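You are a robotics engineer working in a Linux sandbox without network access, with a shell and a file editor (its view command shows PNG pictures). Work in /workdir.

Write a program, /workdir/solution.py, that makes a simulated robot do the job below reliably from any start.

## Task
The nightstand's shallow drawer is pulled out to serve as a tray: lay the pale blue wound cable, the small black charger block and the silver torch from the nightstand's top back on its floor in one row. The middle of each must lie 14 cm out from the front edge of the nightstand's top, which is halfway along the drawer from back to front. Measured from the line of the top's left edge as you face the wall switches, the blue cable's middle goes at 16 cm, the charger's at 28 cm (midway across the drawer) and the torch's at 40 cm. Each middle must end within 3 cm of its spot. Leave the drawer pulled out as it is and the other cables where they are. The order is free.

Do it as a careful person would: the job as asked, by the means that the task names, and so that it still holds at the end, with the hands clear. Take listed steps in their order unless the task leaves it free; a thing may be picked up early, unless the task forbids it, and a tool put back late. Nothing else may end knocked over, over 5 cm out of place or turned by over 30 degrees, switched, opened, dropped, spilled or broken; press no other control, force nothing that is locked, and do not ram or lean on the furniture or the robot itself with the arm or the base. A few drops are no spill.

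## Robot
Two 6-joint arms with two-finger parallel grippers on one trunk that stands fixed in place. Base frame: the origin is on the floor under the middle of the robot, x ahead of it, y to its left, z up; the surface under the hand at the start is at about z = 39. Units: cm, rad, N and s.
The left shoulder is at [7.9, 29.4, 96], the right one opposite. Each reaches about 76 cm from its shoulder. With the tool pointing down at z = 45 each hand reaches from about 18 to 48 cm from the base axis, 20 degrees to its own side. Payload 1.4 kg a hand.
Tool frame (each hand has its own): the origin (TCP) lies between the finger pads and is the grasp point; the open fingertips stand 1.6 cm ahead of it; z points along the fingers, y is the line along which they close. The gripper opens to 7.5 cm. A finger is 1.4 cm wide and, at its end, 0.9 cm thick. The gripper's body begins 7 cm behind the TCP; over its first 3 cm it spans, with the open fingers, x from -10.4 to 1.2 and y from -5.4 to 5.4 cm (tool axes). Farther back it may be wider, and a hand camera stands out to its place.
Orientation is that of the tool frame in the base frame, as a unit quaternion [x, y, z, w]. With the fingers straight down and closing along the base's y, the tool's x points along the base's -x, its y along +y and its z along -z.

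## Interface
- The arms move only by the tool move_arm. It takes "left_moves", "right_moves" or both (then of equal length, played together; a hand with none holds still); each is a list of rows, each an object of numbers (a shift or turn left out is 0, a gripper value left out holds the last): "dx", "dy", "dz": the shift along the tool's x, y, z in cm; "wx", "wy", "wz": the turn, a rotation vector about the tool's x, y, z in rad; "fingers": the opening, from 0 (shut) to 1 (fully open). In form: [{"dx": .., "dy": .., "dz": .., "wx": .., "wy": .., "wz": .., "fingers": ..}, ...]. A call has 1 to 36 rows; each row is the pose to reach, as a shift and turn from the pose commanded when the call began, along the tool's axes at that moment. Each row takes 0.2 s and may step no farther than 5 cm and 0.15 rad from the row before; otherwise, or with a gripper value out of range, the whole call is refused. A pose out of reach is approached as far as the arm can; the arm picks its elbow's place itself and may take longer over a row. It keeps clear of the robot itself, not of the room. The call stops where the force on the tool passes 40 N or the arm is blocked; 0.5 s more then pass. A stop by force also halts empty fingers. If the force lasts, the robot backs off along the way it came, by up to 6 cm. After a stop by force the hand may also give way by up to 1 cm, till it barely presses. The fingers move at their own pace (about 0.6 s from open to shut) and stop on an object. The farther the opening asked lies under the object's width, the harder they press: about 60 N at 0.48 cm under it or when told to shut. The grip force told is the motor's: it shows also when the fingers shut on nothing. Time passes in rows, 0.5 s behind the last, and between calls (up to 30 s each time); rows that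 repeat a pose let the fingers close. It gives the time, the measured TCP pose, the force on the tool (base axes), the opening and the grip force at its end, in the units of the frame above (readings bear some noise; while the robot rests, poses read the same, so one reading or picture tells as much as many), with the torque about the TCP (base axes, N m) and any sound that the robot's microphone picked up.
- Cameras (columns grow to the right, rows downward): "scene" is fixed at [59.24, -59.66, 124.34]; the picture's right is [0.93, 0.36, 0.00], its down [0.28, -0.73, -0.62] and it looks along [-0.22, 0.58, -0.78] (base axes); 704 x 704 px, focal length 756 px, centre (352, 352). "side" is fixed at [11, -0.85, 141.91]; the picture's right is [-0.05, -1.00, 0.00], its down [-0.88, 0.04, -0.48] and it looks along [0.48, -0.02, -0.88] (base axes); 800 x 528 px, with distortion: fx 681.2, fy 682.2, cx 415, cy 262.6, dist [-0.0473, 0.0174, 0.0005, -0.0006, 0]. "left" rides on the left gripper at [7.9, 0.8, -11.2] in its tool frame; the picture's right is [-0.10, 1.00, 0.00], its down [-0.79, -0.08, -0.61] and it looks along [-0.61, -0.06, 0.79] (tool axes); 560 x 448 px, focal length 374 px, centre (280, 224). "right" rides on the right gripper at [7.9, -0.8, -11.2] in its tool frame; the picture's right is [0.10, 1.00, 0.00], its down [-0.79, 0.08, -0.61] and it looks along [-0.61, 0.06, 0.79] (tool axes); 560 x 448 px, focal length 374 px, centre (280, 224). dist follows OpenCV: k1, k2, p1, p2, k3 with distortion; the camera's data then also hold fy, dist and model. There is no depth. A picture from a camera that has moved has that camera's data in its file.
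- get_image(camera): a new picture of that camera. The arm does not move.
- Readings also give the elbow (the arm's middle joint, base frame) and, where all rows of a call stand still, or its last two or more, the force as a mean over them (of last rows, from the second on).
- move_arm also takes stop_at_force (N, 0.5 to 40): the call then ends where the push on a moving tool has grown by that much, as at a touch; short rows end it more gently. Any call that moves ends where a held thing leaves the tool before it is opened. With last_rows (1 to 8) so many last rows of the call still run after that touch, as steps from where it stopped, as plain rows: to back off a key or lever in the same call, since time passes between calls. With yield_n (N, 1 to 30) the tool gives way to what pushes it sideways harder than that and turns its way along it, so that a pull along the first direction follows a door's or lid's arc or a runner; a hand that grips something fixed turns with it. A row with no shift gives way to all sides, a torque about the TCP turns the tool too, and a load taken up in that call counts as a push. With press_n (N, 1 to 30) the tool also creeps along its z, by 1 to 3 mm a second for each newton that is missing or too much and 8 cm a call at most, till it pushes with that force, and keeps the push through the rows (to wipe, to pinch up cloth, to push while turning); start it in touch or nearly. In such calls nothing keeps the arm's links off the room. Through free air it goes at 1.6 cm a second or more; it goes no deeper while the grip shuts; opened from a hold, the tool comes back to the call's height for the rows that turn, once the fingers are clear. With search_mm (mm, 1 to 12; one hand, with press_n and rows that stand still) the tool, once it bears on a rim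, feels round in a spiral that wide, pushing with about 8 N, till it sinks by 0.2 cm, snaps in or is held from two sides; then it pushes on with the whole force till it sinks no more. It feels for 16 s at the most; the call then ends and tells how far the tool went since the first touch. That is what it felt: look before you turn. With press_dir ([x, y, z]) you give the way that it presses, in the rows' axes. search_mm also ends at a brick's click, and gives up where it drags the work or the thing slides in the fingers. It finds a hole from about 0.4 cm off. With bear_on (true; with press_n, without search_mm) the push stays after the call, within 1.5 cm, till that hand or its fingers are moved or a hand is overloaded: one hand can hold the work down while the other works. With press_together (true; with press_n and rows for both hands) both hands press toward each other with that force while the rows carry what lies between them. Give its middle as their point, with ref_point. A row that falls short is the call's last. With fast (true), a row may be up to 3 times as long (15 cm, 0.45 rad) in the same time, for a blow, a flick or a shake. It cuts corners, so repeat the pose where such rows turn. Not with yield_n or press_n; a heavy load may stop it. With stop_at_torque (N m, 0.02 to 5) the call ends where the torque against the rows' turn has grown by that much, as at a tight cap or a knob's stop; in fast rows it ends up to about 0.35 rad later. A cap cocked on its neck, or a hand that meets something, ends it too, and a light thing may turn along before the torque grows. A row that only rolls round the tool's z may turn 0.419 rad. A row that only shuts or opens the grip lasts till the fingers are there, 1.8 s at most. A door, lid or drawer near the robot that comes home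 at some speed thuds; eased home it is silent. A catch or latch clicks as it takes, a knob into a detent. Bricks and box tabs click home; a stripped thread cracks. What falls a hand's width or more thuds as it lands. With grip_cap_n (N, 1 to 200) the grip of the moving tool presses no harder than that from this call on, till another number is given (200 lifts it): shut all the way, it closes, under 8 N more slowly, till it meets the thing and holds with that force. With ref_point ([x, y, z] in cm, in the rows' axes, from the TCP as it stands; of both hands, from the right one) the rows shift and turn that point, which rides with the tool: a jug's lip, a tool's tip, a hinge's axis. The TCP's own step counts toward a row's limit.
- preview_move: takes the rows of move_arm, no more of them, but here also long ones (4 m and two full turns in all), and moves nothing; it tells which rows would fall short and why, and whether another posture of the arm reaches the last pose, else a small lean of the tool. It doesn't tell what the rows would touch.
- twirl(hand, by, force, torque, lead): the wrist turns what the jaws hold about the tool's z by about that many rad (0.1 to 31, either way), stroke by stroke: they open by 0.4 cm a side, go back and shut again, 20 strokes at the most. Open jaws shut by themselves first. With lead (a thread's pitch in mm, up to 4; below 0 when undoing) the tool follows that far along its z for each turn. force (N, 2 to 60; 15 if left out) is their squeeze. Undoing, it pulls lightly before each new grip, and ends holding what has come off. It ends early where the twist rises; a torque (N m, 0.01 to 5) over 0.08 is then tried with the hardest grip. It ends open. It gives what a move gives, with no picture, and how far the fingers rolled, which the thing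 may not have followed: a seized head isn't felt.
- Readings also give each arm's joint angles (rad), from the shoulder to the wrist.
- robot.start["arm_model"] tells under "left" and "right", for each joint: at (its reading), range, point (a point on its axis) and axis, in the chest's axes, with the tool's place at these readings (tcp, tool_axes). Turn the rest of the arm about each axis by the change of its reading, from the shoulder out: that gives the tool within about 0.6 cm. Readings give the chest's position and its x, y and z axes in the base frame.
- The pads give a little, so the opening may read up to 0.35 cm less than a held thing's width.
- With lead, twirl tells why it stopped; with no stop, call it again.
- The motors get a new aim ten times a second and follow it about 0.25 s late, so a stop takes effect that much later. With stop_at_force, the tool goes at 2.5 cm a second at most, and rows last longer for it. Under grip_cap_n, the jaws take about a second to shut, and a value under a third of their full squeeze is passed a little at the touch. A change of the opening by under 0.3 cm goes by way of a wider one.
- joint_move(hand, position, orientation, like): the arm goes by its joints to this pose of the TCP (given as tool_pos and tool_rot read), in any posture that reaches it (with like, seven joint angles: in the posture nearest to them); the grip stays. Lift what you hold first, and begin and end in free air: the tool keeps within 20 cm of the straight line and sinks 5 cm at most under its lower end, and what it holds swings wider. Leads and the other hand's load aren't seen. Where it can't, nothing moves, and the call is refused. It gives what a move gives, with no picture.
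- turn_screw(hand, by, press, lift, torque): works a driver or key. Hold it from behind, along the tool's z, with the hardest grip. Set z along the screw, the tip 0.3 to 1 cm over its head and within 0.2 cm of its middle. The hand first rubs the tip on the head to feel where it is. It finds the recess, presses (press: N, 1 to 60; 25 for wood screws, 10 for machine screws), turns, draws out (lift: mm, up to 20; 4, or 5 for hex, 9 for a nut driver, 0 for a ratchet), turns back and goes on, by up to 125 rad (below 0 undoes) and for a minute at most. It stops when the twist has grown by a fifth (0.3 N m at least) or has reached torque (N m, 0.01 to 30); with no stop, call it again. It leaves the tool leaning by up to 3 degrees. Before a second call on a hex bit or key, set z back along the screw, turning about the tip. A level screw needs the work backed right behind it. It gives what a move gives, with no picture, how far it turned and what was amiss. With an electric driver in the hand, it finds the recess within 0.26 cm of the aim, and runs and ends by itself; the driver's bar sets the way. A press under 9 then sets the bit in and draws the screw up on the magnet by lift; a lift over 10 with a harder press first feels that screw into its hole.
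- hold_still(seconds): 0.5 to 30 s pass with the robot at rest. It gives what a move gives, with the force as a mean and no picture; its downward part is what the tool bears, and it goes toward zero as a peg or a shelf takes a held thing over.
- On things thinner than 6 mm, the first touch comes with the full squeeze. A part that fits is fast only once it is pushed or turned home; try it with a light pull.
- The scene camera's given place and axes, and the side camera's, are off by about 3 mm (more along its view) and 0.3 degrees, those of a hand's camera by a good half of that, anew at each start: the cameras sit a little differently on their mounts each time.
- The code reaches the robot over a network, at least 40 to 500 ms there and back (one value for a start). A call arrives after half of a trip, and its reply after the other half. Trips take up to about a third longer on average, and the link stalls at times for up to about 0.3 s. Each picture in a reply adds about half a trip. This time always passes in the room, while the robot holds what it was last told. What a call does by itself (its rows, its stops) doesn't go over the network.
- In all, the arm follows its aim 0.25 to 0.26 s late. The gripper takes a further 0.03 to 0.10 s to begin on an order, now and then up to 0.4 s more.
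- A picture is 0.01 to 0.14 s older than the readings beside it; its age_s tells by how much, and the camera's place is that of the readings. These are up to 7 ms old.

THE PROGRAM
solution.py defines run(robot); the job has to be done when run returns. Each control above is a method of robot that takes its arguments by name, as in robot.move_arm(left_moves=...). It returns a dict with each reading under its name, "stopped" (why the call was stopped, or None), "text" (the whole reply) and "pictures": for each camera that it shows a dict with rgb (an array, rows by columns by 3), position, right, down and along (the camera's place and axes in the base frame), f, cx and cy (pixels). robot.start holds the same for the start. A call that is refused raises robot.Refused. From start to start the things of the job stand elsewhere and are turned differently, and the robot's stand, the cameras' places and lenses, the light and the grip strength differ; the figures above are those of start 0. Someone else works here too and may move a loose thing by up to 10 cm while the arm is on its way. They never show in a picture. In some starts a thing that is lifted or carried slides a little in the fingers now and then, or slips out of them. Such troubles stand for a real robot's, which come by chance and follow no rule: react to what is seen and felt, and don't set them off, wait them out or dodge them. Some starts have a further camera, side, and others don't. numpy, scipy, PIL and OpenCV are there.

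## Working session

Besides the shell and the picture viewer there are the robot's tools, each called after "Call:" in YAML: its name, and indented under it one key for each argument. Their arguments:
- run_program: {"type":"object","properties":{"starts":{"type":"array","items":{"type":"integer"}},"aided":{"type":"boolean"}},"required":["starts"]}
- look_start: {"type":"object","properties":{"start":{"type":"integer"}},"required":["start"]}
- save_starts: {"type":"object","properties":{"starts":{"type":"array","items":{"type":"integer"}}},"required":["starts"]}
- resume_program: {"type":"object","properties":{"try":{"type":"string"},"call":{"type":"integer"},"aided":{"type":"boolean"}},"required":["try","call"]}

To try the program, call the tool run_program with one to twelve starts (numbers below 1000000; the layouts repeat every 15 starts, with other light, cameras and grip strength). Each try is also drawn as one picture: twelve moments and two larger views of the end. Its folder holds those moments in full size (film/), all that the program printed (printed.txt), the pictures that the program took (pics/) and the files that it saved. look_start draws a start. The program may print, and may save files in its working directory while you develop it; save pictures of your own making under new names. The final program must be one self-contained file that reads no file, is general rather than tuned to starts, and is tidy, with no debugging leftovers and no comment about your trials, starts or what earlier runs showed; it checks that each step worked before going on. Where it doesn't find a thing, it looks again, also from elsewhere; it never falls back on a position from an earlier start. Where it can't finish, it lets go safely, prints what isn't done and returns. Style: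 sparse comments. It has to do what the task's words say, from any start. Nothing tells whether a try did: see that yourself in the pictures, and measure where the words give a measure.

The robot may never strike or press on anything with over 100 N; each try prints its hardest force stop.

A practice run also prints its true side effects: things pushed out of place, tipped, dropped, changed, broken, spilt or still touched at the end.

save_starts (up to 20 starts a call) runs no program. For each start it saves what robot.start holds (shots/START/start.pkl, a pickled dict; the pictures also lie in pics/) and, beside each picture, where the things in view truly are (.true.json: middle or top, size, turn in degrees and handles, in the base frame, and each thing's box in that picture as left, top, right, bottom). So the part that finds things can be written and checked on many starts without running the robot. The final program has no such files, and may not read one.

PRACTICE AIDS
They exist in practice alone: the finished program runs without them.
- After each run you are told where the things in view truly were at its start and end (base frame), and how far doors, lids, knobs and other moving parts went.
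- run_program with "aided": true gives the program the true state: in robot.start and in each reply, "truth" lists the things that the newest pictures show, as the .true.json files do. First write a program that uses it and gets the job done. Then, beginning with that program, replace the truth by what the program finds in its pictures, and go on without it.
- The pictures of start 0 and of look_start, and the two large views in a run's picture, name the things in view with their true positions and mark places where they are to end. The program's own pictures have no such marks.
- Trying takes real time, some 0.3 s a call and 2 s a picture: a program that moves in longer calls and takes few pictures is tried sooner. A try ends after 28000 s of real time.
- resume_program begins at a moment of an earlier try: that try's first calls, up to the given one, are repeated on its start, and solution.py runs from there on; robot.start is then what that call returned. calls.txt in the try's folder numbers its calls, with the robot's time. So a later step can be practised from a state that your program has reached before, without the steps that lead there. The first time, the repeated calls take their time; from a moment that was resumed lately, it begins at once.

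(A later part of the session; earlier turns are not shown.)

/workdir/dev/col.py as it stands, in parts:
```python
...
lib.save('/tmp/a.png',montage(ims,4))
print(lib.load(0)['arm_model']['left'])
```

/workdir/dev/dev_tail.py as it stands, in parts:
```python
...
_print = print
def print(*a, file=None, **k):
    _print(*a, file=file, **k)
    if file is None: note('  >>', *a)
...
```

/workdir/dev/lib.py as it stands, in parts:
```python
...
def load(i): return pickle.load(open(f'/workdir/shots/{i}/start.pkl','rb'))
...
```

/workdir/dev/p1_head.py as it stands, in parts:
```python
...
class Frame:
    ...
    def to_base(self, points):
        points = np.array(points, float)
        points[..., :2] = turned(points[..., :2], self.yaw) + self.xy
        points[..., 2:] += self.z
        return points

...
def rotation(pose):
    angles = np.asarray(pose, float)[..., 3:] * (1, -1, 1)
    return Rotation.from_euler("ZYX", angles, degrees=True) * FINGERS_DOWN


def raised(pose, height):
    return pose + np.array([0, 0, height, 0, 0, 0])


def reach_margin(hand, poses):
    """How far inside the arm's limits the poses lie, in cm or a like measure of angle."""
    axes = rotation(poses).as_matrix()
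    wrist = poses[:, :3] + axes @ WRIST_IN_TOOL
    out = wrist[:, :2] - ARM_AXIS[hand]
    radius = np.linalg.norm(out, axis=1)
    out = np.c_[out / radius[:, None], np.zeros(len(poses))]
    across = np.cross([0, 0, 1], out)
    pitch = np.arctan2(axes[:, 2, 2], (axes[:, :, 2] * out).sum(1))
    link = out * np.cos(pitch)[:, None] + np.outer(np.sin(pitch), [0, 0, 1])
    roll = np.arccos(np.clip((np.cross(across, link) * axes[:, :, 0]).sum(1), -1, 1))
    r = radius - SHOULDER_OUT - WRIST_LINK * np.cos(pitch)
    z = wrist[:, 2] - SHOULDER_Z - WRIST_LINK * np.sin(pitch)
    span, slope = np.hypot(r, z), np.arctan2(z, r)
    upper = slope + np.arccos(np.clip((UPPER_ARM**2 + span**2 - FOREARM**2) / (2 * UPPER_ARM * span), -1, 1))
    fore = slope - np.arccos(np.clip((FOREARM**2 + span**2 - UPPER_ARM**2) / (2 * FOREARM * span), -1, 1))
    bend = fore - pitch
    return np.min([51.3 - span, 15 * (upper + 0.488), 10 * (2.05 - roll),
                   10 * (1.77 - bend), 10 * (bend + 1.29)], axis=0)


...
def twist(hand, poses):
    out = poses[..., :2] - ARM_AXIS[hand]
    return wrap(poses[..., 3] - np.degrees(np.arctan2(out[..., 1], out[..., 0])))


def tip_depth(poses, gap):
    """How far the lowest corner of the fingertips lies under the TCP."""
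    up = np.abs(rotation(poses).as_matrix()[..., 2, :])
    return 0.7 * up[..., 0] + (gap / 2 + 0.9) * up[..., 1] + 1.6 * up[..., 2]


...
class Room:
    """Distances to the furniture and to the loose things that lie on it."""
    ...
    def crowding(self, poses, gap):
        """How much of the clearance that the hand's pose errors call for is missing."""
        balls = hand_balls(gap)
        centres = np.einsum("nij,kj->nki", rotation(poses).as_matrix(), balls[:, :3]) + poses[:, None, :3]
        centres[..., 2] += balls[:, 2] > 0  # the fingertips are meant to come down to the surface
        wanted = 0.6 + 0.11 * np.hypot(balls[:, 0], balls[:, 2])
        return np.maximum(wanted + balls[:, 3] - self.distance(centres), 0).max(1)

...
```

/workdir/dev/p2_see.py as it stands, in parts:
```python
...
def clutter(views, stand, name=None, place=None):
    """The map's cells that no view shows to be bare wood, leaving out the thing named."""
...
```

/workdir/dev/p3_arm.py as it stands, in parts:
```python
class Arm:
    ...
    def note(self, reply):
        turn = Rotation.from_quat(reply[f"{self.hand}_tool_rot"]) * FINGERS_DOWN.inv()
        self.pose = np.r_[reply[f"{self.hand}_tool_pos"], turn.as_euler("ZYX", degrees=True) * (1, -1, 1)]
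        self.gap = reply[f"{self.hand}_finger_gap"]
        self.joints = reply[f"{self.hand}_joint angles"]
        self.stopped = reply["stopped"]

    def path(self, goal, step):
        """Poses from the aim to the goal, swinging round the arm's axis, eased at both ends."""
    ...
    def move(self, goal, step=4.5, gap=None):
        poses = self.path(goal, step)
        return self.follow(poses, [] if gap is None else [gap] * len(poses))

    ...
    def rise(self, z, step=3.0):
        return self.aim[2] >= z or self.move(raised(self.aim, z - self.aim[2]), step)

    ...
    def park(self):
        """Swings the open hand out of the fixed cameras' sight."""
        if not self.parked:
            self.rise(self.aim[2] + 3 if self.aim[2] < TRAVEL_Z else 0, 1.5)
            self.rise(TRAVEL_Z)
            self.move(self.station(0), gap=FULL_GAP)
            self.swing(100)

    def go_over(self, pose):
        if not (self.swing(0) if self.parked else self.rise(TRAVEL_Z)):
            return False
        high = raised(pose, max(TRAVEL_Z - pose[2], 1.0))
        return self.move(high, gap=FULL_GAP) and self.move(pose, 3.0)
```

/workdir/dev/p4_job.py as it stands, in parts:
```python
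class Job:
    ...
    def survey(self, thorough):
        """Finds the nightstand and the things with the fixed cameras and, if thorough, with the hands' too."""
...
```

Call:
run_program:
  starts: [0]
  aided: true

```text
start 0: the program ran to its end; ended at 111 s after 64 calls; force stops 0; side effects: none; picture: runs/012_start0/film.png
truly, at the start (base frame, cm): charger middle [51.7, 2.0, 53.1], turned -90.0 degrees; nightstand drawer top [33.0, -5.0, 39.0], turned -90.0 degrees; torch middle [64.0, -24.7, 54.2], turned 0.0 degrees; wound cable middle [53.5, 9.7, 52.9], turned -86.0 degrees; wound cable middle [55.4, -12.1, 53.4], turned -139.0 degrees; small plug middle [56.8, -4.6, 52.3], turned 123.0 degrees; wound cable middle [41.8, -22.9, 40.1], turned -90.0 degrees; nightstand drawer middle [35.0, -5.0, 41.9], slid to 30.0 (shut 0.0, open 30.0)
truly, at the end (base frame, cm): charger middle [51.7, 2.0, 53.1], turned -90.0 degrees; nightstand drawer top [33.0, -5.0, 39.0], turned -90.0 degrees; torch middle [64.0, -24.7, 54.2], turned 0.0 degrees; wound cable middle [53.5, 9.7, 52.9], turned -86.0 degrees; handset cord middle [7.2, -68.3, 55.9]; star key middle [27.3, -68.4, 58.5], slid to -0.0 (shut 0.0, open 0.2); zero key middle [27.3, -70.6, 58.5], slid to -0.0 (shut 0.0, open 0.2); hash key middle [27.3, -72.8, 58.5], slid to -0.0 (shut 0.0, open 0.2); handset middle [31.4, -62.7, 60.6], turned -90.0 degrees; eight key middle [29.7, -70.6, 58.5], slid to -0.0 (shut 0.0, open 0.2); nine key middle [29.7, -72.8, 58.5], slid to -0.0 (shut 0.0, open 0.2); telephone middle [31.5, -67.5, 57.1], turned -90.0 degrees
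truly, parts that move: nightstand drawer slides from 0 (shut) to 300 (open) mm: 300 at the start, 300 to 300 on the way, 300 at the end; night light switch turns from -4 (shut) to 4 (open) degrees: -4.5 at the start, -4.5 to -4.5 on the way, -4.5 at the end; window bed lamp switch turns from -4 (shut) to 4 (open) degrees: -4.5 at the start, -4.5 to -4.5 on the way, -4.5 at the end; wall bed lamp switch turns from -4 (shut) to 4 (open) degrees: -4.5 at the start, -4.5 to -4.5 on the way, -4.5 at the end; room light switch turns from -4 (shut) to 4 (open) degrees: 4.5 at the start, 4.5 to 4.5 on the way, 4.5 at the end; hall light switch turns from -4 (shut) to 4 (open) degrees: 4.5 at the start, 4.5 to 4.5 on the way, 4.5 at the end; star key slides from 0 (shut) to 2 (open) mm: -0 at the start, -0 to -0 on the way, -0 at the end; zero key slides from 0 (shut) to 2 (open) mm: -0 at the start, -0 to -0 on the way, -0 at the end
, 'text', 'time', 'left_tool_pos', 'left_tool_rot', 'left_ft_force', 'left_mean force', 'left_wrist_torque', 'left_finger_gap', 'left_finger_force', 'left_joint angles', 'left_elbow', 'right_tool_pos', 'right_tool_rot', 'right_ft_force', 'right_mean force', 'right_wrist_torque', 'right_finger_gap', 'right_finger_force', 'right_joint angles', 'right_elbow', "left joints allow a turn about the tool's z of", 'chest position', 'chest axes', 'truth', 'pictures']
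   up .5 [-0.4  0.3  2.1  0.2 -0.2  0.2] [0.1, 0.2, -0.7]
   up 3.5 [-0.5  0.6  4.9  0.2 -0.7  0.1] [2.1, -3.1, -4.3]
left 3 8 before [ 0.9 -0.8  3.4  0.1  1.3  0.3] after [ 0.9 -0.8  1.1 -0.   1.3  0.3] [-3.4, 3.7, 5.9] t 17.4
time: 17.4
   up .5 [-0.   0.   0.8 -0.  -0.3  0.2] [2.3, -1.4, -4.4]
   up 3.5 [-0.   0.   3.8 -0.  -0.3  0.1] [2.0, -0.5, -3.0]
left 1 16 before [ 0.9 -0.7  3.4 -0.   1.2  0. ] after [ 1.  -0.9  1.9 -0.1  1.4 -0. ] [-3.1, 2.2, 5.4] t 26.0
time: 26.0
   up .5 [ 0.  -0.   1.6 -0.   0.  -0.1] [-2.2, 0.8, 0.2]
   up 3.5 [ 0.   0.   4.6 -0.1 -0.2 -0.1] [2.2, -2.0, -4.9]
left 1 8 before [ 0.2 -0.4  3.  -0.1  0.5 -0.2] after [ 0.3 -0.4  2.  -0.   0.6 -0.2] [-2.4, 2.3, 5.4] t 50.1
time: 50.1
   up .5 [-0.2  0.2  1.8  0.  -0.3 -0.1] [0.5, -0.5, -3.5]
   up 3.5 [-0.5  0.5  4.6 -0.1 -1.   0. ] [2.2, -3.3, -3.6]
left 3 8 before [ 0.8 -0.9  3.6  0.   1.6 -0.2] after [ 0.8 -0.9  1.2  0.   1.6 -0.2] [-1.2, -0.2, 0.8] t 57.1
time: 57.1
   up .5 [ 0.  -0.1  0.8  0.   0.2 -0.1] [0.8, -1.0, -2.0]
   up 3.5 [-0.   0.   3.7  0.   0.1 -0.1] [1.7, -2.0, -4.0]
left 1 16 before [ 0.9 -1.1  3.7  0.   2.  -0.3] after [ 0.8 -1.   1.5  0.   1.6 -0.2] [-2.3, 2.5, 5.2] t 65.7
time: 65.7
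   up .5 [ 0.3 -0.4  1.3 -0.   0.7 -0.2] [1.0, -1.4, -1.8]
   up 3.5 [ 0.  -0.1  4.   0.   0.1 -0.1] [2.0, -2.8, -4.5]
right 1 8 before [ 0.1 -0.   3.1 -0.3 -0.3  0.2] after [ 0.1 -0.1  1.5 -0.2 -0.4  0.2] [-3.8, -1.4, 2.9] t 85.9
time: 85.9
   up .5 [ 0.  -0.   1.5 -0.2 -0.4  0.2] [2.3, -0.3, -2.0]
   up 3.5 [-0.1 -0.1  4.  -0.2 -0.4  0.2] [2.6, 0.8, -3.9]
right 3 8 before [ 0.3  0.1  3.6 -0.   0.4 -0.1] after [ 0.2  0.1  1.2  0.1  0.1 -0. ] [-2.9, -1.5, 3.8] t 92.9
time: 92.9
   up .5 [ 0.1  0.   1.2  0.1 -0.  -0.2] [2.1, 0.0, -2.5]
   up 3.5 [-0.2 -0.1  3.7  0.2 -0.3 -0.2] [4.4, 1.2, -4.5]
right 1 16 before [ 0.7  0.2  3.9 -0.1  1.2  0.2] after [ 0.5  0.2  0.4 -0.1  0.7  0.2] [-2.9, -1.7, 2.9] t 101.5
time: 101.5
   up .5 [0.3 0.1 0.3 0.1 0.5 0. ] [1.8, 0.7, -1.4]
   up 3.5 [-0.1  0.   2.7  0.1  0.2 -0.1] [3.6, 0.9, -4.5]
```

```bash
cd /workdir; head -40 runs/012_start0/printed.txt | cut -c1-400
```

```text
left 1 8 before [ 0.4 -0.2  2.9  0.3  0.8  0.2] after [ 0.4 -0.3  2.2  0.2  0.9  0.2] [-2.4, 1.9, 4.6] t 10.4
time: 10.4
left_tool_pos: [33.35, 6.69, 43.08]
left_tool_rot: [0.381, 0.925, -0.001, 0.008]
left_ft_force: [-2.4, 1.9, 4.6]
left_mean force: [-3.68, 3.29, 6.21]
left_wrist_torque: [-0.04, -0.03, 0.02]
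left_finger_gap: 6.46
left_finger_force: 0.0
left_joint angles: [0.714, 1.834, 0.0, 1.031, 0.26, 1.574, -0.066]
left_elbow: [26.75, 11.91, 89.12]
right_tool_pos: [34.05, -20.04, 81.92]
right_tool_rot: [0.001, 1.0, 0.003, 0.002]
right_ft_force: [-0.4, 0.1, -0.5]
right_mean force: [0.08, 0.05, -0.11]
right_wrist_torque: [-0.02, -0.01, 0.01]
right_finger_gap: 7.49
right_finger_force: 0.0
right_joint angles: [0.295, 0.426, 0.0, 1.977, 0.735, 1.566, 0.297]
right_elbow: [18.31, -25.84, 119.82]
left joints allow a turn about the tool's z of: [2.094, -2.094]
chest position: [-0.01, 0.02, 96.0]
chest axes: [[1.0, 0.0, 0.0], [0.0, 1.0, 0.0], [0.0, 0.0, 1.0]] ['stopped', 'text', 'time', 'left_tool_pos', 'left_tool_rot', 'left_ft_force', 'left_mean force', 'left_wrist_torque', 'left_finger_gap', 'left_finger_force', 'left_joint angles', 'left_elbow', 'right_tool_pos', 'right_tool_rot', 'right_ft_force', 'right_mean force', 'right_wrist_torque', 'right_finger_gap', 'right_finger_force', 'rig
   up .5 [-0.4  0.3  2.1  0.2 -0.2  0.2] [0.1, 0.2, -0.7]
   up 3.5 [-0.5  0.6  4.9  0.2 -0.7  0.1] [2.1, -3.1, -4.3]
left 3 8 before [ 0.9 -0.8  3.4  0.1  1.3  0.3] after [ 0.9 -0.8  1.1 -0.   1.3  0.3] [-3.4, 3.7, 5.9] t 17.4
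time: 17.4
   up .5 [-0.   0.   0.8 -0.  -0.3  0.2] [2.3, -1.4, -4.4]
   up 3.5 [-0.   0.   3.8 -0.  -0.3  0.1] [2.0, -0.5, -3.0]
left 1 16 before [ 0.9 -0.7  3.4 -0.   1.2  0. ] after [ 1.  -0.9  1.9 -0.1  1.4 -0. ] [-3.1, 2.2, 5.4] t 26.0
time: 26.0
   up .5 [ 0.  -0.   1.6 -0.   0.  -0.1] [-2.2, 0.8, 0.2]
   up 3.5 [ 0.   0.   4.6 -0.1 -0.2 -0.1] [2.2, -2.0, -4.9]
left 1 8 before [ 0.2 -0.4  3.  -0.1  0.5 -0.2] after [ 0.3 -0.4  2.  -0.   0.6 -0.2] [-2.4, 2.3, 5.4] t 50.1
time: 50.1
   up .5 [-0.2  0.2  1.8  0.  -0.3 -0.1] [0.5, -0.5, -3.5]
   up 3.5 [-0.5  0.5  4.6 -0.1 -1.   0. ] [2.2, -3.3, -3.6]
left 3 8 before [ 0.8 -0.9  3.6  0.   1.6 -0.2] after [ 0.8 -0.9  1.2  0.   1.6 -0.2] [-1.2, -0.2, 0.8] t 57.1
time: 57.1
   up .5 [ 0.  -0.1  0.8  0.   0.2 -0.1] [0.8, -1.0, -2.0]
```

```bash
cd /workdir/dev; cat > exp2_tail.py <<'EOF'

def run(robot):
    robot.start['pictures'] = dict.fromkeys(['scene', 'side'])
    job = Job(robot); job.survey(False); st = job.stand
    room = Room(st, clutter(job.views, st))
    data = []
    for hand, xy, z, tilt in (("left", (-14, 12), 39, 0), ("left", (-14, 12), 39, 32), ("left", (-14, 0), 39, 16), ("left", (-14, 0), 39, 44), ("right", (-14, -10), 39, 8), ("right", (-14, -10), 39, 40), ("left", (5, 22), 52, 28), ("right", (5, -20), 52, 20)):
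        arm = job.arms[hand]
        P = np.array([[*st.to_base(np.array(xy) + (dx, dy)), z, h, tilt, 0] for h in range(-90, 91, 10) for dx in (0, -2, 2) for dy in (0, -3, 3, 6, -6)], float)
        P[:, 2] += 0.25 + tip_depth(P, 6.5)
        c = 10 * room.crowding(P, 6.5) + 1e3 * (np.minimum(reach_margin(hand, P), reach_margin(hand, raised(P, 6))) < .5) + abs(twist(hand, P)) / 90
        if c.min() > 3: continue
        pose = P[c.argmin()]
        arm.go_over(raised(pose, 6)); arm.move(raised(pose, 3.6), 1.0, 6.5); arm.move(raised(pose, 2.6), 1.0)
        rows = []
        for k in range(16):
            back = rotation(arm.aim).inv(); d = back.apply([0, 0, -0.35]).tolist()
            r = robot.move_arm(**{f"{hand}_moves": [dict(zip(('dx', 'dy', 'dz'), d))] * 2}); arm.note(r); arm.aim[2] -= 0.35
            rows.append(np.r_[arm.pose - pose, arm.pose[2] - arm.aim[2], r[f'{hand}_ft_force'], r.get(f'{hand}_mean force', [0, 0, 0])])
            if r['stopped'] or rows[-1][6] > 1.7 or rows[-1][9] > 24: break
        data.append((hand, pose, np.array(rows)))
        arm.rise(arm.aim[2] + 4)
        if hand == 'right' or z == 52 or tilt == 44: arm.park()
    pickle.dump(data, open('touch.pkl', 'wb'))
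EOF
cat p1_head.py p2_see.py p3_arm.py p4_job.py dev_tail.py exp2_tail.py > ../solution.py; python -m py_compile ../solution.py
```

```text
(no output)
```

Call:
run_program:
  starts: [0,4,14]
  aided: true

```text
start 0: the program ran to its end; ended at 256 s after 180 calls; force stops 0; side effects: none; picture: runs/013_start0/film.png
truly, at the start (base frame, cm): charger middle [51.7, 2.0, 53.1], turned -90.0 degrees; nightstand drawer top [33.0, -5.0, 39.0], turned -90.0 degrees; torch middle [64.0, -24.7, 54.2], turned 0.0 degrees; wound cable middle [53.5, 9.7, 52.9], turned -86.0 degrees; wound cable middle [55.4, -12.1, 53.4], turned -139.0 degrees; small plug middle [56.8, -4.6, 52.3], turned 123.0 degrees; wound cable middle [41.8, -22.9, 40.1], turned -90.0 degrees; nightstand drawer middle [35.0, -5.0, 41.9], slid to 30.0 (shut 0.0, open 30.0)
truly, at the end (base frame, cm): charger middle [51.7, 2.0, 53.1], turned -90.0 degrees; nightstand drawer top [37.2, -5.0, 39.0], turned -90.0 degrees; torch middle [64.0, -24.7, 54.2], turned 0.0 degrees; wound cable middle [53.5, 9.7, 52.9], turned -86.0 degrees; handset cord middle [7.2, -68.3, 55.9]; star key middle [27.3, -68.4, 58.5], slid to -0.0 (shut 0.0, open 0.2); zero key middle [27.3, -70.6, 58.5], slid to -0.0 (shut 0.0, open 0.2); hash key middle [27.3, -72.8, 58.5], slid to -0.0 (shut 0.0, open 0.2); handset middle [31.4, -62.7, 60.6], turned -90.0 degrees; seven key middle [29.7, -68.4, 58.5], slid to -0.0 (shut 0.0, open 0.2); eight key middle [29.7, -70.6, 58.5], slid to -0.0 (shut 0.0, open 0.2); nine key middle [29.7, -72.8, 58.5], slid to -0.0 (shut 0.0, open 0.2); telephone middle [31.5, -67.5, 57.1], turned -90.0 degrees
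truly, parts that move: nightstand drawer slides from 0 (shut) to 300 (open) mm: 300 at the start, 257.6 to 300 on the way, 257.9 at the end; do not disturb switch turns from -4 (shut) to 4 (open) degrees: -4.5 at the start, -4.5 to -4.5 on the way, -4.5 at the end; please clean switch turns from -4 (shut) to 4 (open) degrees: -4.5 at the start, -4.5 to -4.5 on the way, -4.5 at the end; night light switch turns from -4 (shut) to 4 (open) degrees: -4.5 at the start, -4.5 to -4.5 on the way, -4.5 at the end; window bed lamp switch turns from -4 (shut) to 4 (open) degrees: -4.5 at the start, -4.5 to -4.5 on the way, -4.5 at the end; wall bed lamp switch turns from -4 (shut) to 4 (open) degrees: -4.5 at the start, -4.5 to -4.5 on the way, -4.5 at the end; star key slides from 0 (shut) to 2 (open) mm: -0 at the start, -0 to -0 on the way, -0 at the end; zero key slides from 0 (shut) to 2 (open) mm: -0 at the start, -0 to -0 on the way, -0 at the end

start 4: the program ran to its end; ended at 234 s after 173 calls; force stops 0; side effects: none; picture: runs/013_start4/film.png
truly, at the start (base frame, cm): charger middle [56.7, 7.0, 53.1], turned -90.0 degrees; nightstand drawer top [38.0, 0.0, 39.0], turned -90.0 degrees; torch middle [65.3, -18.3, 54.2], turned 0.0 degrees; wound cable middle [58.0, 19.9, 52.9], turned 103.0 degrees; wound cable middle [60.4, -7.1, 53.4], turned -139.0 degrees; small plug middle [61.8, 0.3, 52.3], turned 123.0 degrees; nightstand drawer middle [40.0, 0.0, 41.9], slid to 30.0 (shut 0.0, open 30.0); wound cable middle [46.8, -17.9, 40.1], turned -90.0 degrees
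truly, at the end (base frame, cm): charger middle [56.7, 7.0, 53.1], turned -90.0 degrees; nightstand drawer top [40.7, 0.0, 39.0], turned -90.0 degrees; torch middle [74.6, -19.8, 54.2], turned -3.0 degrees; wound cable middle [58.0, 19.9, 52.9], turned 103.0 degrees; handset cord middle [12.2, -63.3, 55.9]; star key middle [32.3, -63.4, 58.5], slid to -0.0 (shut 0.0, open 0.2); seven key middle [34.7, -63.4, 58.5], slid to -0.0 (shut 0.0, open 0.2); handset middle [36.4, -57.7, 60.6], turned -90.0 degrees; four key middle [37.1, -63.4, 58.5], slid to -0.0 (shut 0.0, open 0.2); telephone middle [36.5, -62.5, 57.1], turned -90.0 degrees
truly, parts that move: nightstand drawer slides from 0 (shut) to 300 (open) mm: 300 at the start, 272.8 to 300 on the way, 273.1 at the end; star key slides from 0 (shut) to 2 (open) mm: -0 at the start, -0 to -0 on the way, -0 at the end; seven key slides from 0 (shut) to 2 (open) mm: -0 at the start, -0 to -0 on the way, -0 at the end; four key slides from 0 (shut) to 2 (open) mm: -0 at the start, -0 to -0 on the way, -0 at the end; nightstand drawer ring turns from 0 (shut) to 100 (open) degrees: 0 at the start, 0 to 0.1 on the way, 0.1 at the end; please clean switch turns from -4 (shut) to 4 (open) degrees: -4.5 at the start, -4.5 to -4.5 on the way, -4.5 at the end; night light switch turns from -4 (shut) to 4 (open) degrees: -4.5 at the start, -4.5 to -4.5 on the way, -4.5 at the end

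start 14: the program ran to its end; ended at 195 s after 142 calls; force stops 0; side effects: none; picture: runs/013_start14/film.png
truly, at the start (base frame, cm): charger middle [61.7, 7.0, 53.1], turned -90.0 degrees; nightstand drawer top [43.0, 0.0, 39.0], turned -90.0 degrees; torch middle [67.7, -22.6, 54.2], turned 0.0 degrees; wound cable middle [60.5, 15.8, 52.9], turned -83.0 degrees; nightstand drawer middle [45.0, 0.0, 41.9], slid to 30.0 (shut 0.0, open 30.0); wound cable middle [65.4, -7.1, 53.4], turned -139.0 degrees; handset middle [41.4, -57.7, 60.6], turned -90.0 degrees; small plug middle [66.8, 0.3, 52.3], turned 123.0 degrees
truly, at the end (base frame, cm): charger middle [61.7, 7.0, 53.1], turned -90.0 degrees; nightstand drawer top [45.3, 0.0, 39.0], turned -90.0 degrees; torch middle [67.7, -22.6, 54.2], turned 0.0 degrees; wound cable middle [60.5, 15.8, 52.9], turned -83.0 degrees; handset cord middle [17.2, -63.3, 55.9]
truly, parts that move: nightstand drawer slides from 0 (shut) to 300 (open) mm: 300 at the start, 276.5 to 300 on the way, 276.8 at the end
```

```bash
cd /workdir; cat > /tmp/pl.py <<'EOF'
import pickle, numpy as np
np.set_printoptions(precision=2, suppress=True, linewidth=220)
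for s in (0,4,14):
    for hand,pose,R in pickle.load(open(f'runs/013_start{s}/touch.pkl','rb')):
        print(s,hand[0],np.round(pose).astype(int))
        print('   h ',' '.join(f'{v:5.2f}' for v in R[:,2]))
        print('   Fz',' '.join(f'{v:5.1f}' for v in R[:,9]), ' lag0 %.2f'%R[2,6], 'dxy', R[-1,:2]-R[2,:2], 'Fxy', R[-1,7:9])
EOF
python /tmp/pl.py
```

```text
0 l [ 33   7  41 -40   0   0]
   h   2.59  2.23  1.90  1.50  1.21  0.87  0.48  0.15 -0.03 -0.06 -0.08 -0.10 -0.12
   Fz   3.9   3.8   4.4   4.0   4.5   4.1   4.3   4.3   6.1  10.6  10.7  11.6  11.7  lag0 0.35 dxy [ 0.07 -0.07] Fxy [-3.9  2.2]
0 l [ 35   4  41 -40  32   0]
   h   2.74  2.37  1.96  1.62  1.28  0.88  0.49  0.25  0.21  0.13  0.12  0.11
   Fz   3.8   2.8   3.1   1.6   3.7   3.6   3.4   5.8  13.7  18.9  23.1  29.1  lag0 0.41 dxy [ 1.35 -0.2 ] Fxy [-7.9 10. ]
0 l [ 33  -2  41 -50  16   0]
   h   2.59  2.16  1.87  1.52  1.15  0.85  0.41  0.20  0.16  0.12  0.09  0.05 -0.00
   Fz   4.4   4.2   3.7   4.2   4.5   3.4   4.3   4.4   8.6  11.6  13.7  16.3  17.1  lag0 0.32 dxy [ 0.1  -0.08] Fxy [-5.2  2.9]
0 l [ 33  -2  41 -50  44   0]
   h   2.61  2.20  1.92  1.54  1.27  0.88  0.53  0.44  0.35  0.36  0.30  0.29
   Fz   5.9   3.5   2.9   3.3   1.4   3.3   4.0   6.5   9.3  15.4  16.5  20.0  lag0 0.37 dxy [ 1.41 -1.07] Fxy [-5.5  7.7]
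0 r [31 -9 41 40  8  0]
   h   2.60  2.24  1.89  1.47  1.10  0.73  0.40  0.06 -0.27 -0.32 -0.35 -0.37 -0.39 -0.42
   Fz   2.5   1.7   2.7   2.3   2.9   3.7   3.1   3.9   3.2   7.5  11.4  13.5  17.1  19.0  lag0 0.34 dxy [0.14 0.04] Fxy [-4.1 -1.6]
0 r [35 -9 41 40 40  0]
   h   2.68  2.24  1.90  1.61  1.25  0.94  0.52  0.21 -0.11 -0.49 -0.60 -0.62 -0.65 -0.68 -0.70
   Fz   3.2   3.3   2.2   2.0   2.7   3.2   2.1   2.2   3.7   2.4  11.0  16.8  18.7  10.7  17.9  lag0 0.35 dxy [1.78 0.93] Fxy [-5.3 -6.2]
0 l [ 50  14  54 -20  28   0]
   h   2.59  2.29  1.95  1.62  1.27  0.93  0.53  0.25  0.11  0.08  0.03 -0.01 -0.05
   Fz   2.4   4.0   4.0   2.7   3.5   3.1   4.3   4.1   7.2   8.7  13.1  15.5  18.6  lag0 0.40 dxy [ 0.18 -0.04] Fxy [-10.6   3.3]
0 r [ 50 -22  54  10  20   0]
   h   2.61  2.27  1.93  1.61  1.23  0.88  0.48  0.18 -0.18 -0.41 -0.43 -0.45 -0.49 -0.53
   Fz   3.3   4.0   2.6   2.8   2.0   2.4   2.0   4.1   4.3   3.3   6.6  10.0  12.1  15.4  lag0 0.38 dxy [ 0.16 -0.03] Fxy [-8.4 -0.6]
4 l [ 38  12  41 -30   0   0]
   h   2.59  2.24  1.87  1.50  1.14  0.84  0.49  0.14 -0.13 -0.17 -0.19 -0.19 -0.23
   Fz   3.6   4.2   4.6   7.6   3.2   4.4   4.1   3.3  -3.5   5.5   8.0   7.8   4.0  lag0 0.32 dxy [ 0.04 -0.07] Fxy [ 2.1 -1. ]
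4 l [ 40   9  41 -30  32   0]
   h   3.19  2.81  2.54  2.08  1.78  1.38  1.06  0.68  0.31 -0.06 -0.32 -0.36 -0.40 -0.38
   Fz   3.7   5.7   3.7   4.2   2.6   3.6   4.0   4.1   3.0   3.6   8.7  16.1  18.4  20.4  lag0 0.99 dxy [ 0.98 -0.26] Fxy [-5.2  6.4]
4 l [ 38   3  41 -40  16   0]
   h   2.99  2.70  2.33  2.02  1.63  1.23  0.86  0.55  0.24 -0.19 -0.24 -0.28 -0.30 -0.33
   Fz   6.6   4.6   4.3   5.5   3.7   4.6   5.3   5.2   3.5   4.3   7.5   9.5  13.4  16.9  lag0 0.78 dxy [ 0.06 -0.08] Fxy [-4.6  3.7]
4 l [ 40   0  41 -40  44   0]
   h   3.11  2.79  2.43  2.09  1.72  1.38  1.02  0.73  0.35  0.06 -0.12 -0.17 -0.21
   Fz   3.2   3.3   4.5   5.3   4.4   3.0   4.2   3.7   3.4   4.4   6.2  10.6  10.2  lag0 0.88 dxy [ 0.72 -0.76] Fxy [-3.9  3.2]
4 r [38 -4 41 40  8  0]
   h   2.69  2.28  1.96  1.58  1.23  0.83  0.53  1.51
   Fz   5.1   4.8   4.2   5.7   5.5   7.6   6.0  10.4  lag0 0.41 dxy [1.58 1.25] Fxy [-5.4 -4.2]
4 r [40 -4 41 40 40  0]
   h   2.66  2.40  1.91  1.64  1.20  0.96  0.73  0.67  0.65  0.62  0.63
   Fz   4.5   3.9   3.6   4.2   3.6   4.7   4.9  11.6  14.2  20.2  16.5  lag0 0.36 dxy [1.67 1.02] Fxy [-3.9 -5.5]
4 l [55 16 54 40 28  0]
   h   2.77  2.33  1.99  1.68  1.35  0.96  0.58  0.31 -0.13 -0.17 -0.16 -0.17 -0.16
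   Fz   3.3   3.7   4.0   3.7   3.7   2.7   4.7   2.9   3.9   6.5   8.8   9.1  11.9  lag0 0.44 dxy [ 0.36 -0.12] Fxy [-8.2  3.1]
4 r [ 55 -20  54  10  20   0]
   h   2.66  2.16  1.95  1.64  1.28  0.97  0.44  0.25  0.12  0.02 -0.01 -0.05 -0.10
   Fz   4.6   4.1   2.2   6.3   3.5   3.0   3.4   4.3   5.2   6.8   7.9   8.8  10.8  lag0 0.40 dxy [ 0.06 -0.01] Fxy [-6.8 -1.3]
14 l [ 41  17  41 -50   0   0]
   h   2.62  2.29  1.95  1.59  1.19  0.87  0.61  0.18 -0.01  0.80
   Fz   5.4   5.0   4.1   4.6   4.3   4.9   4.7   5.3   5.5  10.8  lag0 0.40 dxy [ 2.06 -0.81] Fxy [-6.2  2.4]
14 l [ 45   8  41 -30  32   0]
   h   2.68  2.27  2.00  1.67  1.29  0.88  0.72  0.68  0.61  0.54  0.52
   Fz   4.3   3.5   4.4   4.6   3.1   4.8   6.7  11.4  10.0  19.8  17.7  lag0 0.45 dxy [ 1.11 -0.38] Fxy [-4.2  3.1]
14 l [ 43   5  41 -30  16   0]
   h   2.63  2.35  1.91  1.53  1.22  0.95  0.51  1.77
   Fz   5.2   5.6   5.1   5.5   5.2   4.7   5.5  16.8  lag0 0.36 dxy [ 1.79 -1.08] Fxy [-11.    7.6]
14 l [ 45   2  41 -40  44   0]
   h   2.69  2.34  1.98  1.65  1.32  1.18  1.16  1.12  1.11  1.07
   Fz   5.3   4.4   3.0   3.0   4.6   5.4   8.9  10.0  10.2  11.5  lag0 0.43 dxy [ 1.59 -1.15] Fxy [-2.   2.7]
14 r [ 43 -17  41  20   8   0]
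   h   2.64  2.37  1.92  1.56  1.16  0.92  0.55  0.15 -0.24 -0.28 -0.33 -0.38 -0.39 -0.38
   Fz   6.4   4.9   4.4   5.4   4.0   4.4   5.3   4.9   5.8   4.5   8.9  11.7  12.0  12.4  lag0 0.37 dxy [ 0.09 -0.01] Fxy [-3.2 -0.3]
14 r [45 -5 41 40 40  0]
   h   2.81  2.39  2.12  1.69  1.24  0.94  0.64  0.28  0.23  0.18  0.17  0.08  0.13
   Fz   5.3   3.4   4.7   4.8   4.9   3.8   4.5   6.2   7.4   8.3  10.4  19.7  10.6  lag0 0.57 dxy [1.9  0.78] Fxy [-4.6 -2.4]
14 l [62 25 54  0 28  0]
   h   2.84  2.58  2.25  1.94  1.52  1.33  1.09  0.85  0.51  0.33  0.28  0.19
   Fz   6.5   5.0   4.8   5.4   4.1   4.9   9.2   4.6   5.1   7.8  11.1   8.1  lag0 0.70 dxy [ 0.73 -0.25] Fxy [-6.1  1.2]
```

```bash
cd /workdir; cat > /tmp/pl.py <<'EOF'
import pickle, numpy as np, sys
sys.path.insert(0,'dev')
exec(open('dev/p1_head.py').read())
np.set_printoptions(precision=2, suppress=True, linewidth=220)
for s in (0,4,14):
    for hand,pose,R in pickle.load(open(f'runs/013_start{s}/touch.pkl','rb')):
        aim = np.tile(pose,(len(R),1)); aim[:,2]+= R[:,2]-R[:,6]
        m = reach_margin(hand, aim)
        print(s,hand[0],np.round(pose).astype(int), 'margin', m[[0,-2,-1]], 'last', R[-2,:6], R[-1,:6])
EOF
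python /tmp/pl.py
```

```text
0 l [ 33   7  41 -40   0   0] margin [ 3.33  0.23 -0.13] last [ 0.36 -0.38 -0.1   0.01 -1.34 -0.  ] [ 0.36 -0.41 -0.12  0.12 -1.74  0.1 ]
0 l [ 35   4  41 -40  32   0] margin [4.51 2.4  2.18] last [ 1.2  -0.54  0.12  0.12  0.64  0.99] [ 1.76 -0.57  0.11  0.16  1.24  1.08]
0 l [ 33  -2  41 -50  16   0] margin [3.78 0.88 0.56] last [ 0.4  -0.42  0.05  0.3  -2.07  0.25] [ 0.43 -0.42 -0.    0.31 -2.73  0.58]
0 l [ 33  -2  41 -50  44   0] margin [3.11 0.94 0.71] last [ 1.45 -1.33  0.3  -0.28  3.06  0.77] [ 1.7  -1.52  0.29 -0.33  3.91  0.78]
0 r [31 -9 41 40  8  0] margin [5.15 2.54 2.31] last [ 0.41  0.31 -0.39 -0.07 -1.84 -0.16] [ 0.45  0.31 -0.42 -0.07 -2.39 -0.33]
0 r [35 -9 41 40 40  0] margin [3.51 0.88 0.66] last [ 1.72  0.89 -0.68 -0.15  3.84 -0.03] [ 2.25  1.21 -0.7  -0.44  4.74  0.03]
0 l [ 50  14  54 -20  28   0] margin [10.28  8.59  8.41] last [ 0.17  0.05 -0.01  0.23 -1.45  0.53] [ 0.21  0.08 -0.05  0.18 -1.6   0.75]
0 r [ 50 -22  54  10  20   0] margin [9.65 7.9  7.74] last [ 0.19 -0.07 -0.49 -0.07 -1.08 -0.26] [ 0.25 -0.14 -0.53 -0.06 -1.65 -0.33]
4 l [ 38  12  41 -30   0   0] margin [ 2.73 -0.76 -1.27] last [ 0.43 -0.3  -0.19  0.09  0.03 -0.11] [ 0.44 -0.3  -0.23  0.09  0.16  0.28]
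4 l [ 40   9  41 -30  32   0] margin [4.46 1.87 1.64] last [ 0.6  -0.44 -0.4   0.35  0.62 -0.64] [ 1.29 -0.49 -0.38  0.77  1.16 -0.5 ]
4 l [ 38   3  41 -40  16   0] margin [3.83 0.64 0.32] last [ 0.28 -0.2  -0.3   0.1  -0.56  0.23] [ 0.3  -0.21 -0.33  0.15 -1.65  0.19]
4 l [ 40   0  41 -40  44   0] margin [2.89 0.31 0.05] last [ 0.66 -0.61 -0.17 -0.12  1.84 -0.32] [ 0.92 -0.94 -0.21  0.02  2.44 -0.56]
4 r [38 -4 41 40  8  0] margin [2.07 0.7  0.31] last [ 0.34  0.21  0.53 -0.16  0.56  0.07] [ 1.91  1.5   1.51 -0.06  2.81 -0.15]
4 r [40 -4 41 40 40  0] margin [3.56 1.58 1.35] last [ 1.55  0.94  0.62 -0.4   1.77  0.16] [ 2.12  1.24  0.63 -0.5   2.69  0.14]
4 l [55 16 54 40 28  0] margin [3.62 2.21 2.07] last [ 0.31 -0.12 -0.17 -0.25 -0.53  0.41] [ 0.33 -0.11 -0.16 -0.76 -0.69  0.84]
4 r [ 55 -20  54  10  20   0] margin [4.85 3.42 3.27] last [ 0.33  0.05 -0.05 -0.14 -0.68  0.18] [ 0.35  0.02 -0.1  -0.15 -1.04  0.22]
14 l [ 41  17  41 -50   0   0] margin [ 2.65  0.37 -0.01] last [ 0.67 -0.3  -0.01  0.3   0.94  0.43] [ 2.35 -0.97  0.8   0.28  2.6   1.2 ]
14 l [ 45   8  41 -30  32   0] margin [3.8  1.69 1.43] last [ 0.88 -0.75  0.54  0.13 -0.69 -0.8 ] [ 1.5  -0.8   0.52  0.41 -0.03 -1.07]
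14 l [ 43   5  41 -30  16   0] margin [2.11 0.72 0.34] last [ 0.34 -0.36  0.51  0.17  0.49 -0.25] [ 2.1  -1.48  1.77  0.2   2.66 -0.28]
14 l [ 45   2  41 -40  44   0] margin [2.48 0.49 0.21] last [ 1.53 -1.21  1.11  0.25  2.26 -0.47] [ 1.92 -1.4   1.07  0.41  3.27 -0.83]
14 r [ 43 -17  41  20   8   0] margin [ 3.4  -0.14 -0.54] last [ 0.47  0.05 -0.39 -0.4  -1.35  0.13] [ 0.48  0.05 -0.38 -0.4  -1.37  0.02]
14 r [45 -5 41 40 40  0] margin [3.03 0.29 0.01] last [ 2.07  0.9   0.08  0.51  2.72 -1.85] [ 2.39  1.    0.13  0.84  3.18 -2.16]
14 l [62 25 54  0 28  0] margin [1.45 0.19 0.05] last [ 1.09 -0.19  0.28  0.01  1.55 -0.48] [ 1.21 -0.23  0.19  0.01  1.66 -0.48]
```

```bash
cd /workdir; cat > /tmp/pl.py <<'EOF'
import pickle, numpy as np, sys
src=open('dev/p1_head.py').read().replace("return np.min([51.3 - span","return np.array([51.3 - span").replace("10 * (bend + 1.29)], axis=0)","10 * (bend + 1.29), upper - fore])")
exec(src)
np.set_printoptions(precision=2, suppress=True, linewidth=220)
for s in (0,4,14):
    for hand,pose,R in pickle.load(open(f'runs/013_start{s}/touch.pkl','rb')):
        aim = np.tile(pose,(len(R),1)); aim[:,2]+= R[:,2]-R[:,6]
        m = reach_margin(hand, aim)
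        print(s,hand[0],np.round(pose).astype(int), m[:,-2], m[:,-1], 'JUMP' if R[-1,2]-R[-2,2]>.5 else '')
st=pickle.load(open('shots/0/start.pkl','rb'))
for j in st['arm_model']['left']['joints'] if 'joints' in st['arm_model']['left'] else [st['arm_model']['left']]: print(j)
EOF
python /tmp/pl.py
```

```text
0 l [ 33   7  41 -40   0   0] [ 1.2   0.23 20.45 11.61 18.99  0.49] [ 0.97 -0.13 20.45 11.47 19.13  0.45] 
0 l [ 35   4  41 -40  32   0] [ 7.59  2.4  20.19 22.08  8.52  1.12] [ 7.32  2.18 20.19 22.03  8.57  1.1 ] 
0 l [ 33  -2  41 -50  16   0] [ 1.8   0.88 20.46 14.85 15.75  0.58] [ 1.57  0.56 20.46 14.74 15.86  0.54] 
0 l [ 33  -2  41 -50  44   0] [ 6.66  0.94 20.47 24.46  6.14  1.05] [ 6.38  0.71 20.47 24.39  6.21  1.03] 
0 r [31 -9 41 40  8  0] [ 5.83  2.54 20.49 16.44 14.16  0.99] [ 5.58  2.31 20.49 16.39 14.21  0.97] 
0 r [35 -9 41 40 40  0] [ 9.11  0.88 19.81 25.54  5.06  1.23] [ 8.81  0.66 19.81 25.48  5.12  1.21] 
0 l [ 50  14  54 -20  28   0] [ 8.59  8.6  20.5  17.96 12.64  1.19] [ 8.42  8.41 20.5  17.97 12.63  1.18] 
0 r [ 50 -22  54  10  20   0] [ 7.9   8.56 20.46 16.11 14.49  1.15] [ 7.74  8.36 20.46 16.12 14.48  1.13] 
4 l [ 38  12  41 -30   0   0] [ 0.35 -0.76 20.39 10.63 19.97  0.33] [ 0.13 -1.27 20.39 10.38 20.22  0.27] 
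4 l [ 40   9  41 -30  32   0] [ 6.48  1.87 20.22 21.6   9.    1.04] [ 6.21  1.64 20.22 21.54  9.06  1.02] 
4 l [ 38   3  41 -40  16   0] [ 1.67  0.64 20.48 14.83 15.77  0.56] [ 1.44  0.32 20.48 14.71 15.89  0.53] 
4 l [ 40   0  41 -40  44   0] [ 4.34  0.31 20.28 22.92  7.68  0.86] [ 4.07  0.05 20.28 22.83  7.77  0.83] 
4 r [38 -4 41 40  8  0] [ 0.83  0.7  20.38 12.05 18.55  0.43] [ 0.62  0.31 20.38 11.9  18.7   0.38] JUMP
4 r [40 -4 41 40 40  0] [ 6.25  1.58 20.11 23.    7.6   1.02] [ 5.98  1.35 20.11 22.94  7.66  1.  ] 
4 l [55 16 54 40 28  0] [ 2.21  5.74 10.62 11.96 18.64  0.63] [ 2.07  5.51 10.62 11.93 18.67  0.61] 
4 r [ 55 -20  54  10  20   0] [ 3.42  6.64 20.24 13.61 16.99  0.77] [ 3.27  6.43 20.24 13.6  17.    0.75] 
14 l [ 41  17  41 -50   0   0] [ 0.93  0.37 15.73 11.06 19.54  0.44] [ 0.71 -0.01 15.73 10.91 19.69  0.4 ] JUMP
14 l [ 45   8  41 -30  32   0] [ 4.    1.69 20.3  19.59 11.01  0.83] [ 3.76  1.43 20.3  19.52 11.08  0.8 ] 
14 l [ 43   5  41 -30  16   0] [ 0.87  0.72 19.92 13.5  17.1   0.43] [ 0.65  0.34 19.92 13.35 17.25  0.39] JUMP
14 l [ 45   2  41 -40  44   0] [ 3.39  0.49 19.75 21.84  8.76  0.76] [ 3.14  0.21 19.75 21.75  8.85  0.74] 
14 r [ 43 -17  41  20   8   0] [ 0.8  -0.14 20.49 12.55 18.05  0.42] [ 0.57 -0.54 20.49 12.38 18.22  0.37] 
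14 r [45 -5 41 40 40  0] [ 3.06  0.29 19.4  20.9   9.7   0.73] [ 2.81  0.01 19.4  20.8   9.8   0.7 ] 
14 l [62 25 54  0 28  0] [ 0.19  3.38 19.57 12.32 18.28  0.28] [ 0.05  2.98 19.57 12.17 18.43  0.24] 
{'at': [0.31015, 0.78714, 0.0, 1.49906, 0.84875, 1.57743, 0.30945], 'range': [[-2.58309, 3.01942], [-1.53589, 2.05949], [0.0, 0.0], [0.03491, 3.05433], [-1.53589, 1.53589], [0.03491, 3.10669], [-2.05949, 2.05949]], 'point': [[6.0, 30.0, -4.09], [7.9, 29.39, 0.0], [7.9, 29.39, 0.0], [25.71, 23.68, 18.64], [47.07, 16.83, 7.09], [50.88, 15.62, -0.28], [47.14, 16.84, -3.84]], 'axis': [[0.0, 0.0, -1.0], [0.3052, 0.9523, 0.0], [0.0, 0.0, 0.0], [0.3052, 0.9523, 0.0], [0.3052, 0.9523, 0.0], [0.9523, -0.3052, 0.0065], [-0.0082, -0.0043, 1.0]], 'slides': [False, False, False, False, False, False, False], 'tcp': [42.85, 16.9, -16.97], 'tool_axes': [[-1.0, 0.0008, -0.0082], [0.0008, 1.0, 0.0044], [0.0082, 0.0043, -1.0]]}
```

```bash
cd /workdir/dev; cat > exp2_tail.py <<'EOF'

def run(robot):
    np.set_printoptions(precision=2)
    job = Job(robot)
    for hand, pose, tilt in [(h, p, None) for h, p, _ in pickle.loads(%s)]:
        arm = job.arms[hand]
        arm.go_over(raised(pose, 6)); arm.move(raised(pose, 3.6), 1.0, 6.5); arm.move(raised(pose, 2.6), 1.0); arm.move(raised(pose, 1.2), 0.5)
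        for k in range(6):
            back = rotation(arm.aim).inv(); d = back.apply([0, 0, -0.35]).tolist()
            r = robot.move_arm(**{f"{hand}_moves": [dict(zip(('dx', 'dy', 'dz'), d))] * 2}); arm.note(r); arm.aim[2] -= 0.35
            _print(round(arm.aim[2] - pose[2], 2), arm.pose - pose, np.array(arm.joints)[[0, 1, 3, 4, 5, 6]], r[f'{hand}_ft_force'], r['time'], [l for l in r['text'].split('\n') if not l.startswith(('left', 'right', 'chest', 'time'))])
            if arm.pose[2] - arm.aim[2] > 1.3:
                r = robot.hold_still(seconds=1); arm.note(r); _print('  hold', arm.pose - pose, np.array(arm.joints)[[0, 1, 3, 4, 5, 6]], r[f'{hand}_ft_force']); break
        arm.rise(arm.aim[2] + 4)
EOF
python - <<'EOF'
import pickle
d=pickle.load(open('/workdir/runs/013_start14/touch.pkl','rb'))
s=''.join(open(f).read() for f in 'p1_head.py p2_see.py p3_arm.py p4_job.py dev_tail.py'.split())+open('exp2_tail.py').read()%repr(pickle.dumps([(h,p,0) for h,p,R in (d[0],d[2])]))
open('../solution.py','w').write(s)
EOF
```

```text
(no output)
```

Call:
run_program:
  starts: [14]
  aided: true

```text
start 14: the program ran to its end; ended at 35 s after 25 calls; force stops 0; side effects: none; picture: runs/014_start14/film.png
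truly, at the start (base frame, cm): charger middle [61.7, 7.0, 53.1], turned -90.0 degrees; nightstand drawer top [43.0, 0.0, 39.0], turned -90.0 degrees; torch middle [67.7, -22.6, 54.2], turned 0.0 degrees; wound cable middle [60.5, 15.8, 52.9], turned -83.0 degrees; nightstand drawer middle [45.0, 0.0, 41.9], slid to 30.0 (shut 0.0, open 30.0); wound cable middle [65.4, -7.1, 53.4], turned -139.0 degrees; handset middle [41.4, -57.7, 60.6], turned -90.0 degrees; small plug middle [66.8, 0.3, 52.3], turned 123.0 degrees
truly, at the end (base frame, cm): charger middle [61.7, 7.0, 53.1], turned -90.0 degrees; nightstand drawer top [43.0, 0.0, 39.0], turned -90.0 degrees; torch middle [67.7, -22.6, 54.2], turned 0.0 degrees; wound cable middle [60.5, 15.8, 52.9], turned -83.0 degrees; nightstand drawer middle [45.0, 0.0, 41.9], slid to 30.0 (shut 0.0, open 30.0); small plug middle [66.8, 0.3, 52.3], turned 123.0 degrees; wound cable middle [51.8, -17.9, 40.1], turned -90.0 degrees; wound cable middle [65.4, -7.1, 53.4], turned -139.0 degrees; wide plug middle [78.3, -13.2, 52.4], turned -171.0 degrees; charging cable middle [85.0, 2.9, 52.3]; handset middle [41.4, -57.7, 60.6], turned -90.0 degrees
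truly, parts that move: nightstand drawer slides from 0 (shut) to 300 (open) mm: 300 at the start, 300 to 300 on the way, 300 at the end
0.85 [ 0.49 -0.14  1.17  0.05  0.52  0.24] [ 0.39  1.94  0.82  0.38  1.57 -0.48] [-3.0, 1.0, 4.2] 10.4 []
0.5 [ 0.46 -0.16  0.78  0.05  0.52  0.24] [ 0.39  1.96  0.79  0.38  1.57 -0.48] [-3.1, 2.3, 6.0] 11.4 []
0.15 [ 0.41 -0.11  0.52  0.05  0.52  0.24] [ 0.39  1.97  0.77  0.39  1.57 -0.48] [-3.6, 1.0, 5.5] 12.4 []
-0.2 [ 0.37 -0.13  0.13  0.05  0.52  0.24] [ 0.4   1.99  0.74  0.4   1.57 -0.48] [-5.0, 1.7, 6.1] 13.4 []
-0.55 [ 0.79 -0.33  0.09 -0.06  0.93  0.44] [ 0.4   2.01  0.7   0.41  1.57 -0.48] [-4.9, 2.0, 5.6] 14.4 []
-0.9 [ 2.61 -1.09  1.05 -0.09  2.65  1.37] [ 0.4   2.    0.65  0.43  1.57 -0.48] [-9.2, 4.3, 14.7] 15.4 []
  hold [ 2.62 -1.11  1.05 -0.09  2.65  1.37] [ 0.4   2.    0.65  0.43  1.57 -0.48] [-8.6, 4.1, 14.0]
0.85 [ 0.38 -0.34  1.28  0.16  0.6  -0.22] [0.58 1.96 0.74 0.15 1.58 0.06] [-4.4, 2.7, 5.3] 29.8 []
0.5 [ 0.43 -0.39  0.89  0.16  0.6  -0.22] [0.58 1.98 0.7  0.17 1.58 0.06] [-5.4, 3.3, 5.4] 30.7 []
0.15 [ 0.34 -0.45  0.53  0.05  0.6  -0.2 ] [0.59 2.   0.67 0.18 1.58 0.06] [-8.3, 5.5, 9.8] 31.8 []
-0.2 [ 1.92 -1.36  1.64  0.12  2.42 -0.33] [0.58 2.   0.62 0.2  1.58 0.06] [-8.3, 5.4, 14.1] 32.8 []
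  hold [ 1.93 -1.36  1.65  0.12  2.42 -0.33] [0.58 2.   0.62 0.2  1.58 0.06] [-8.6, 5.0, 12.8]
```

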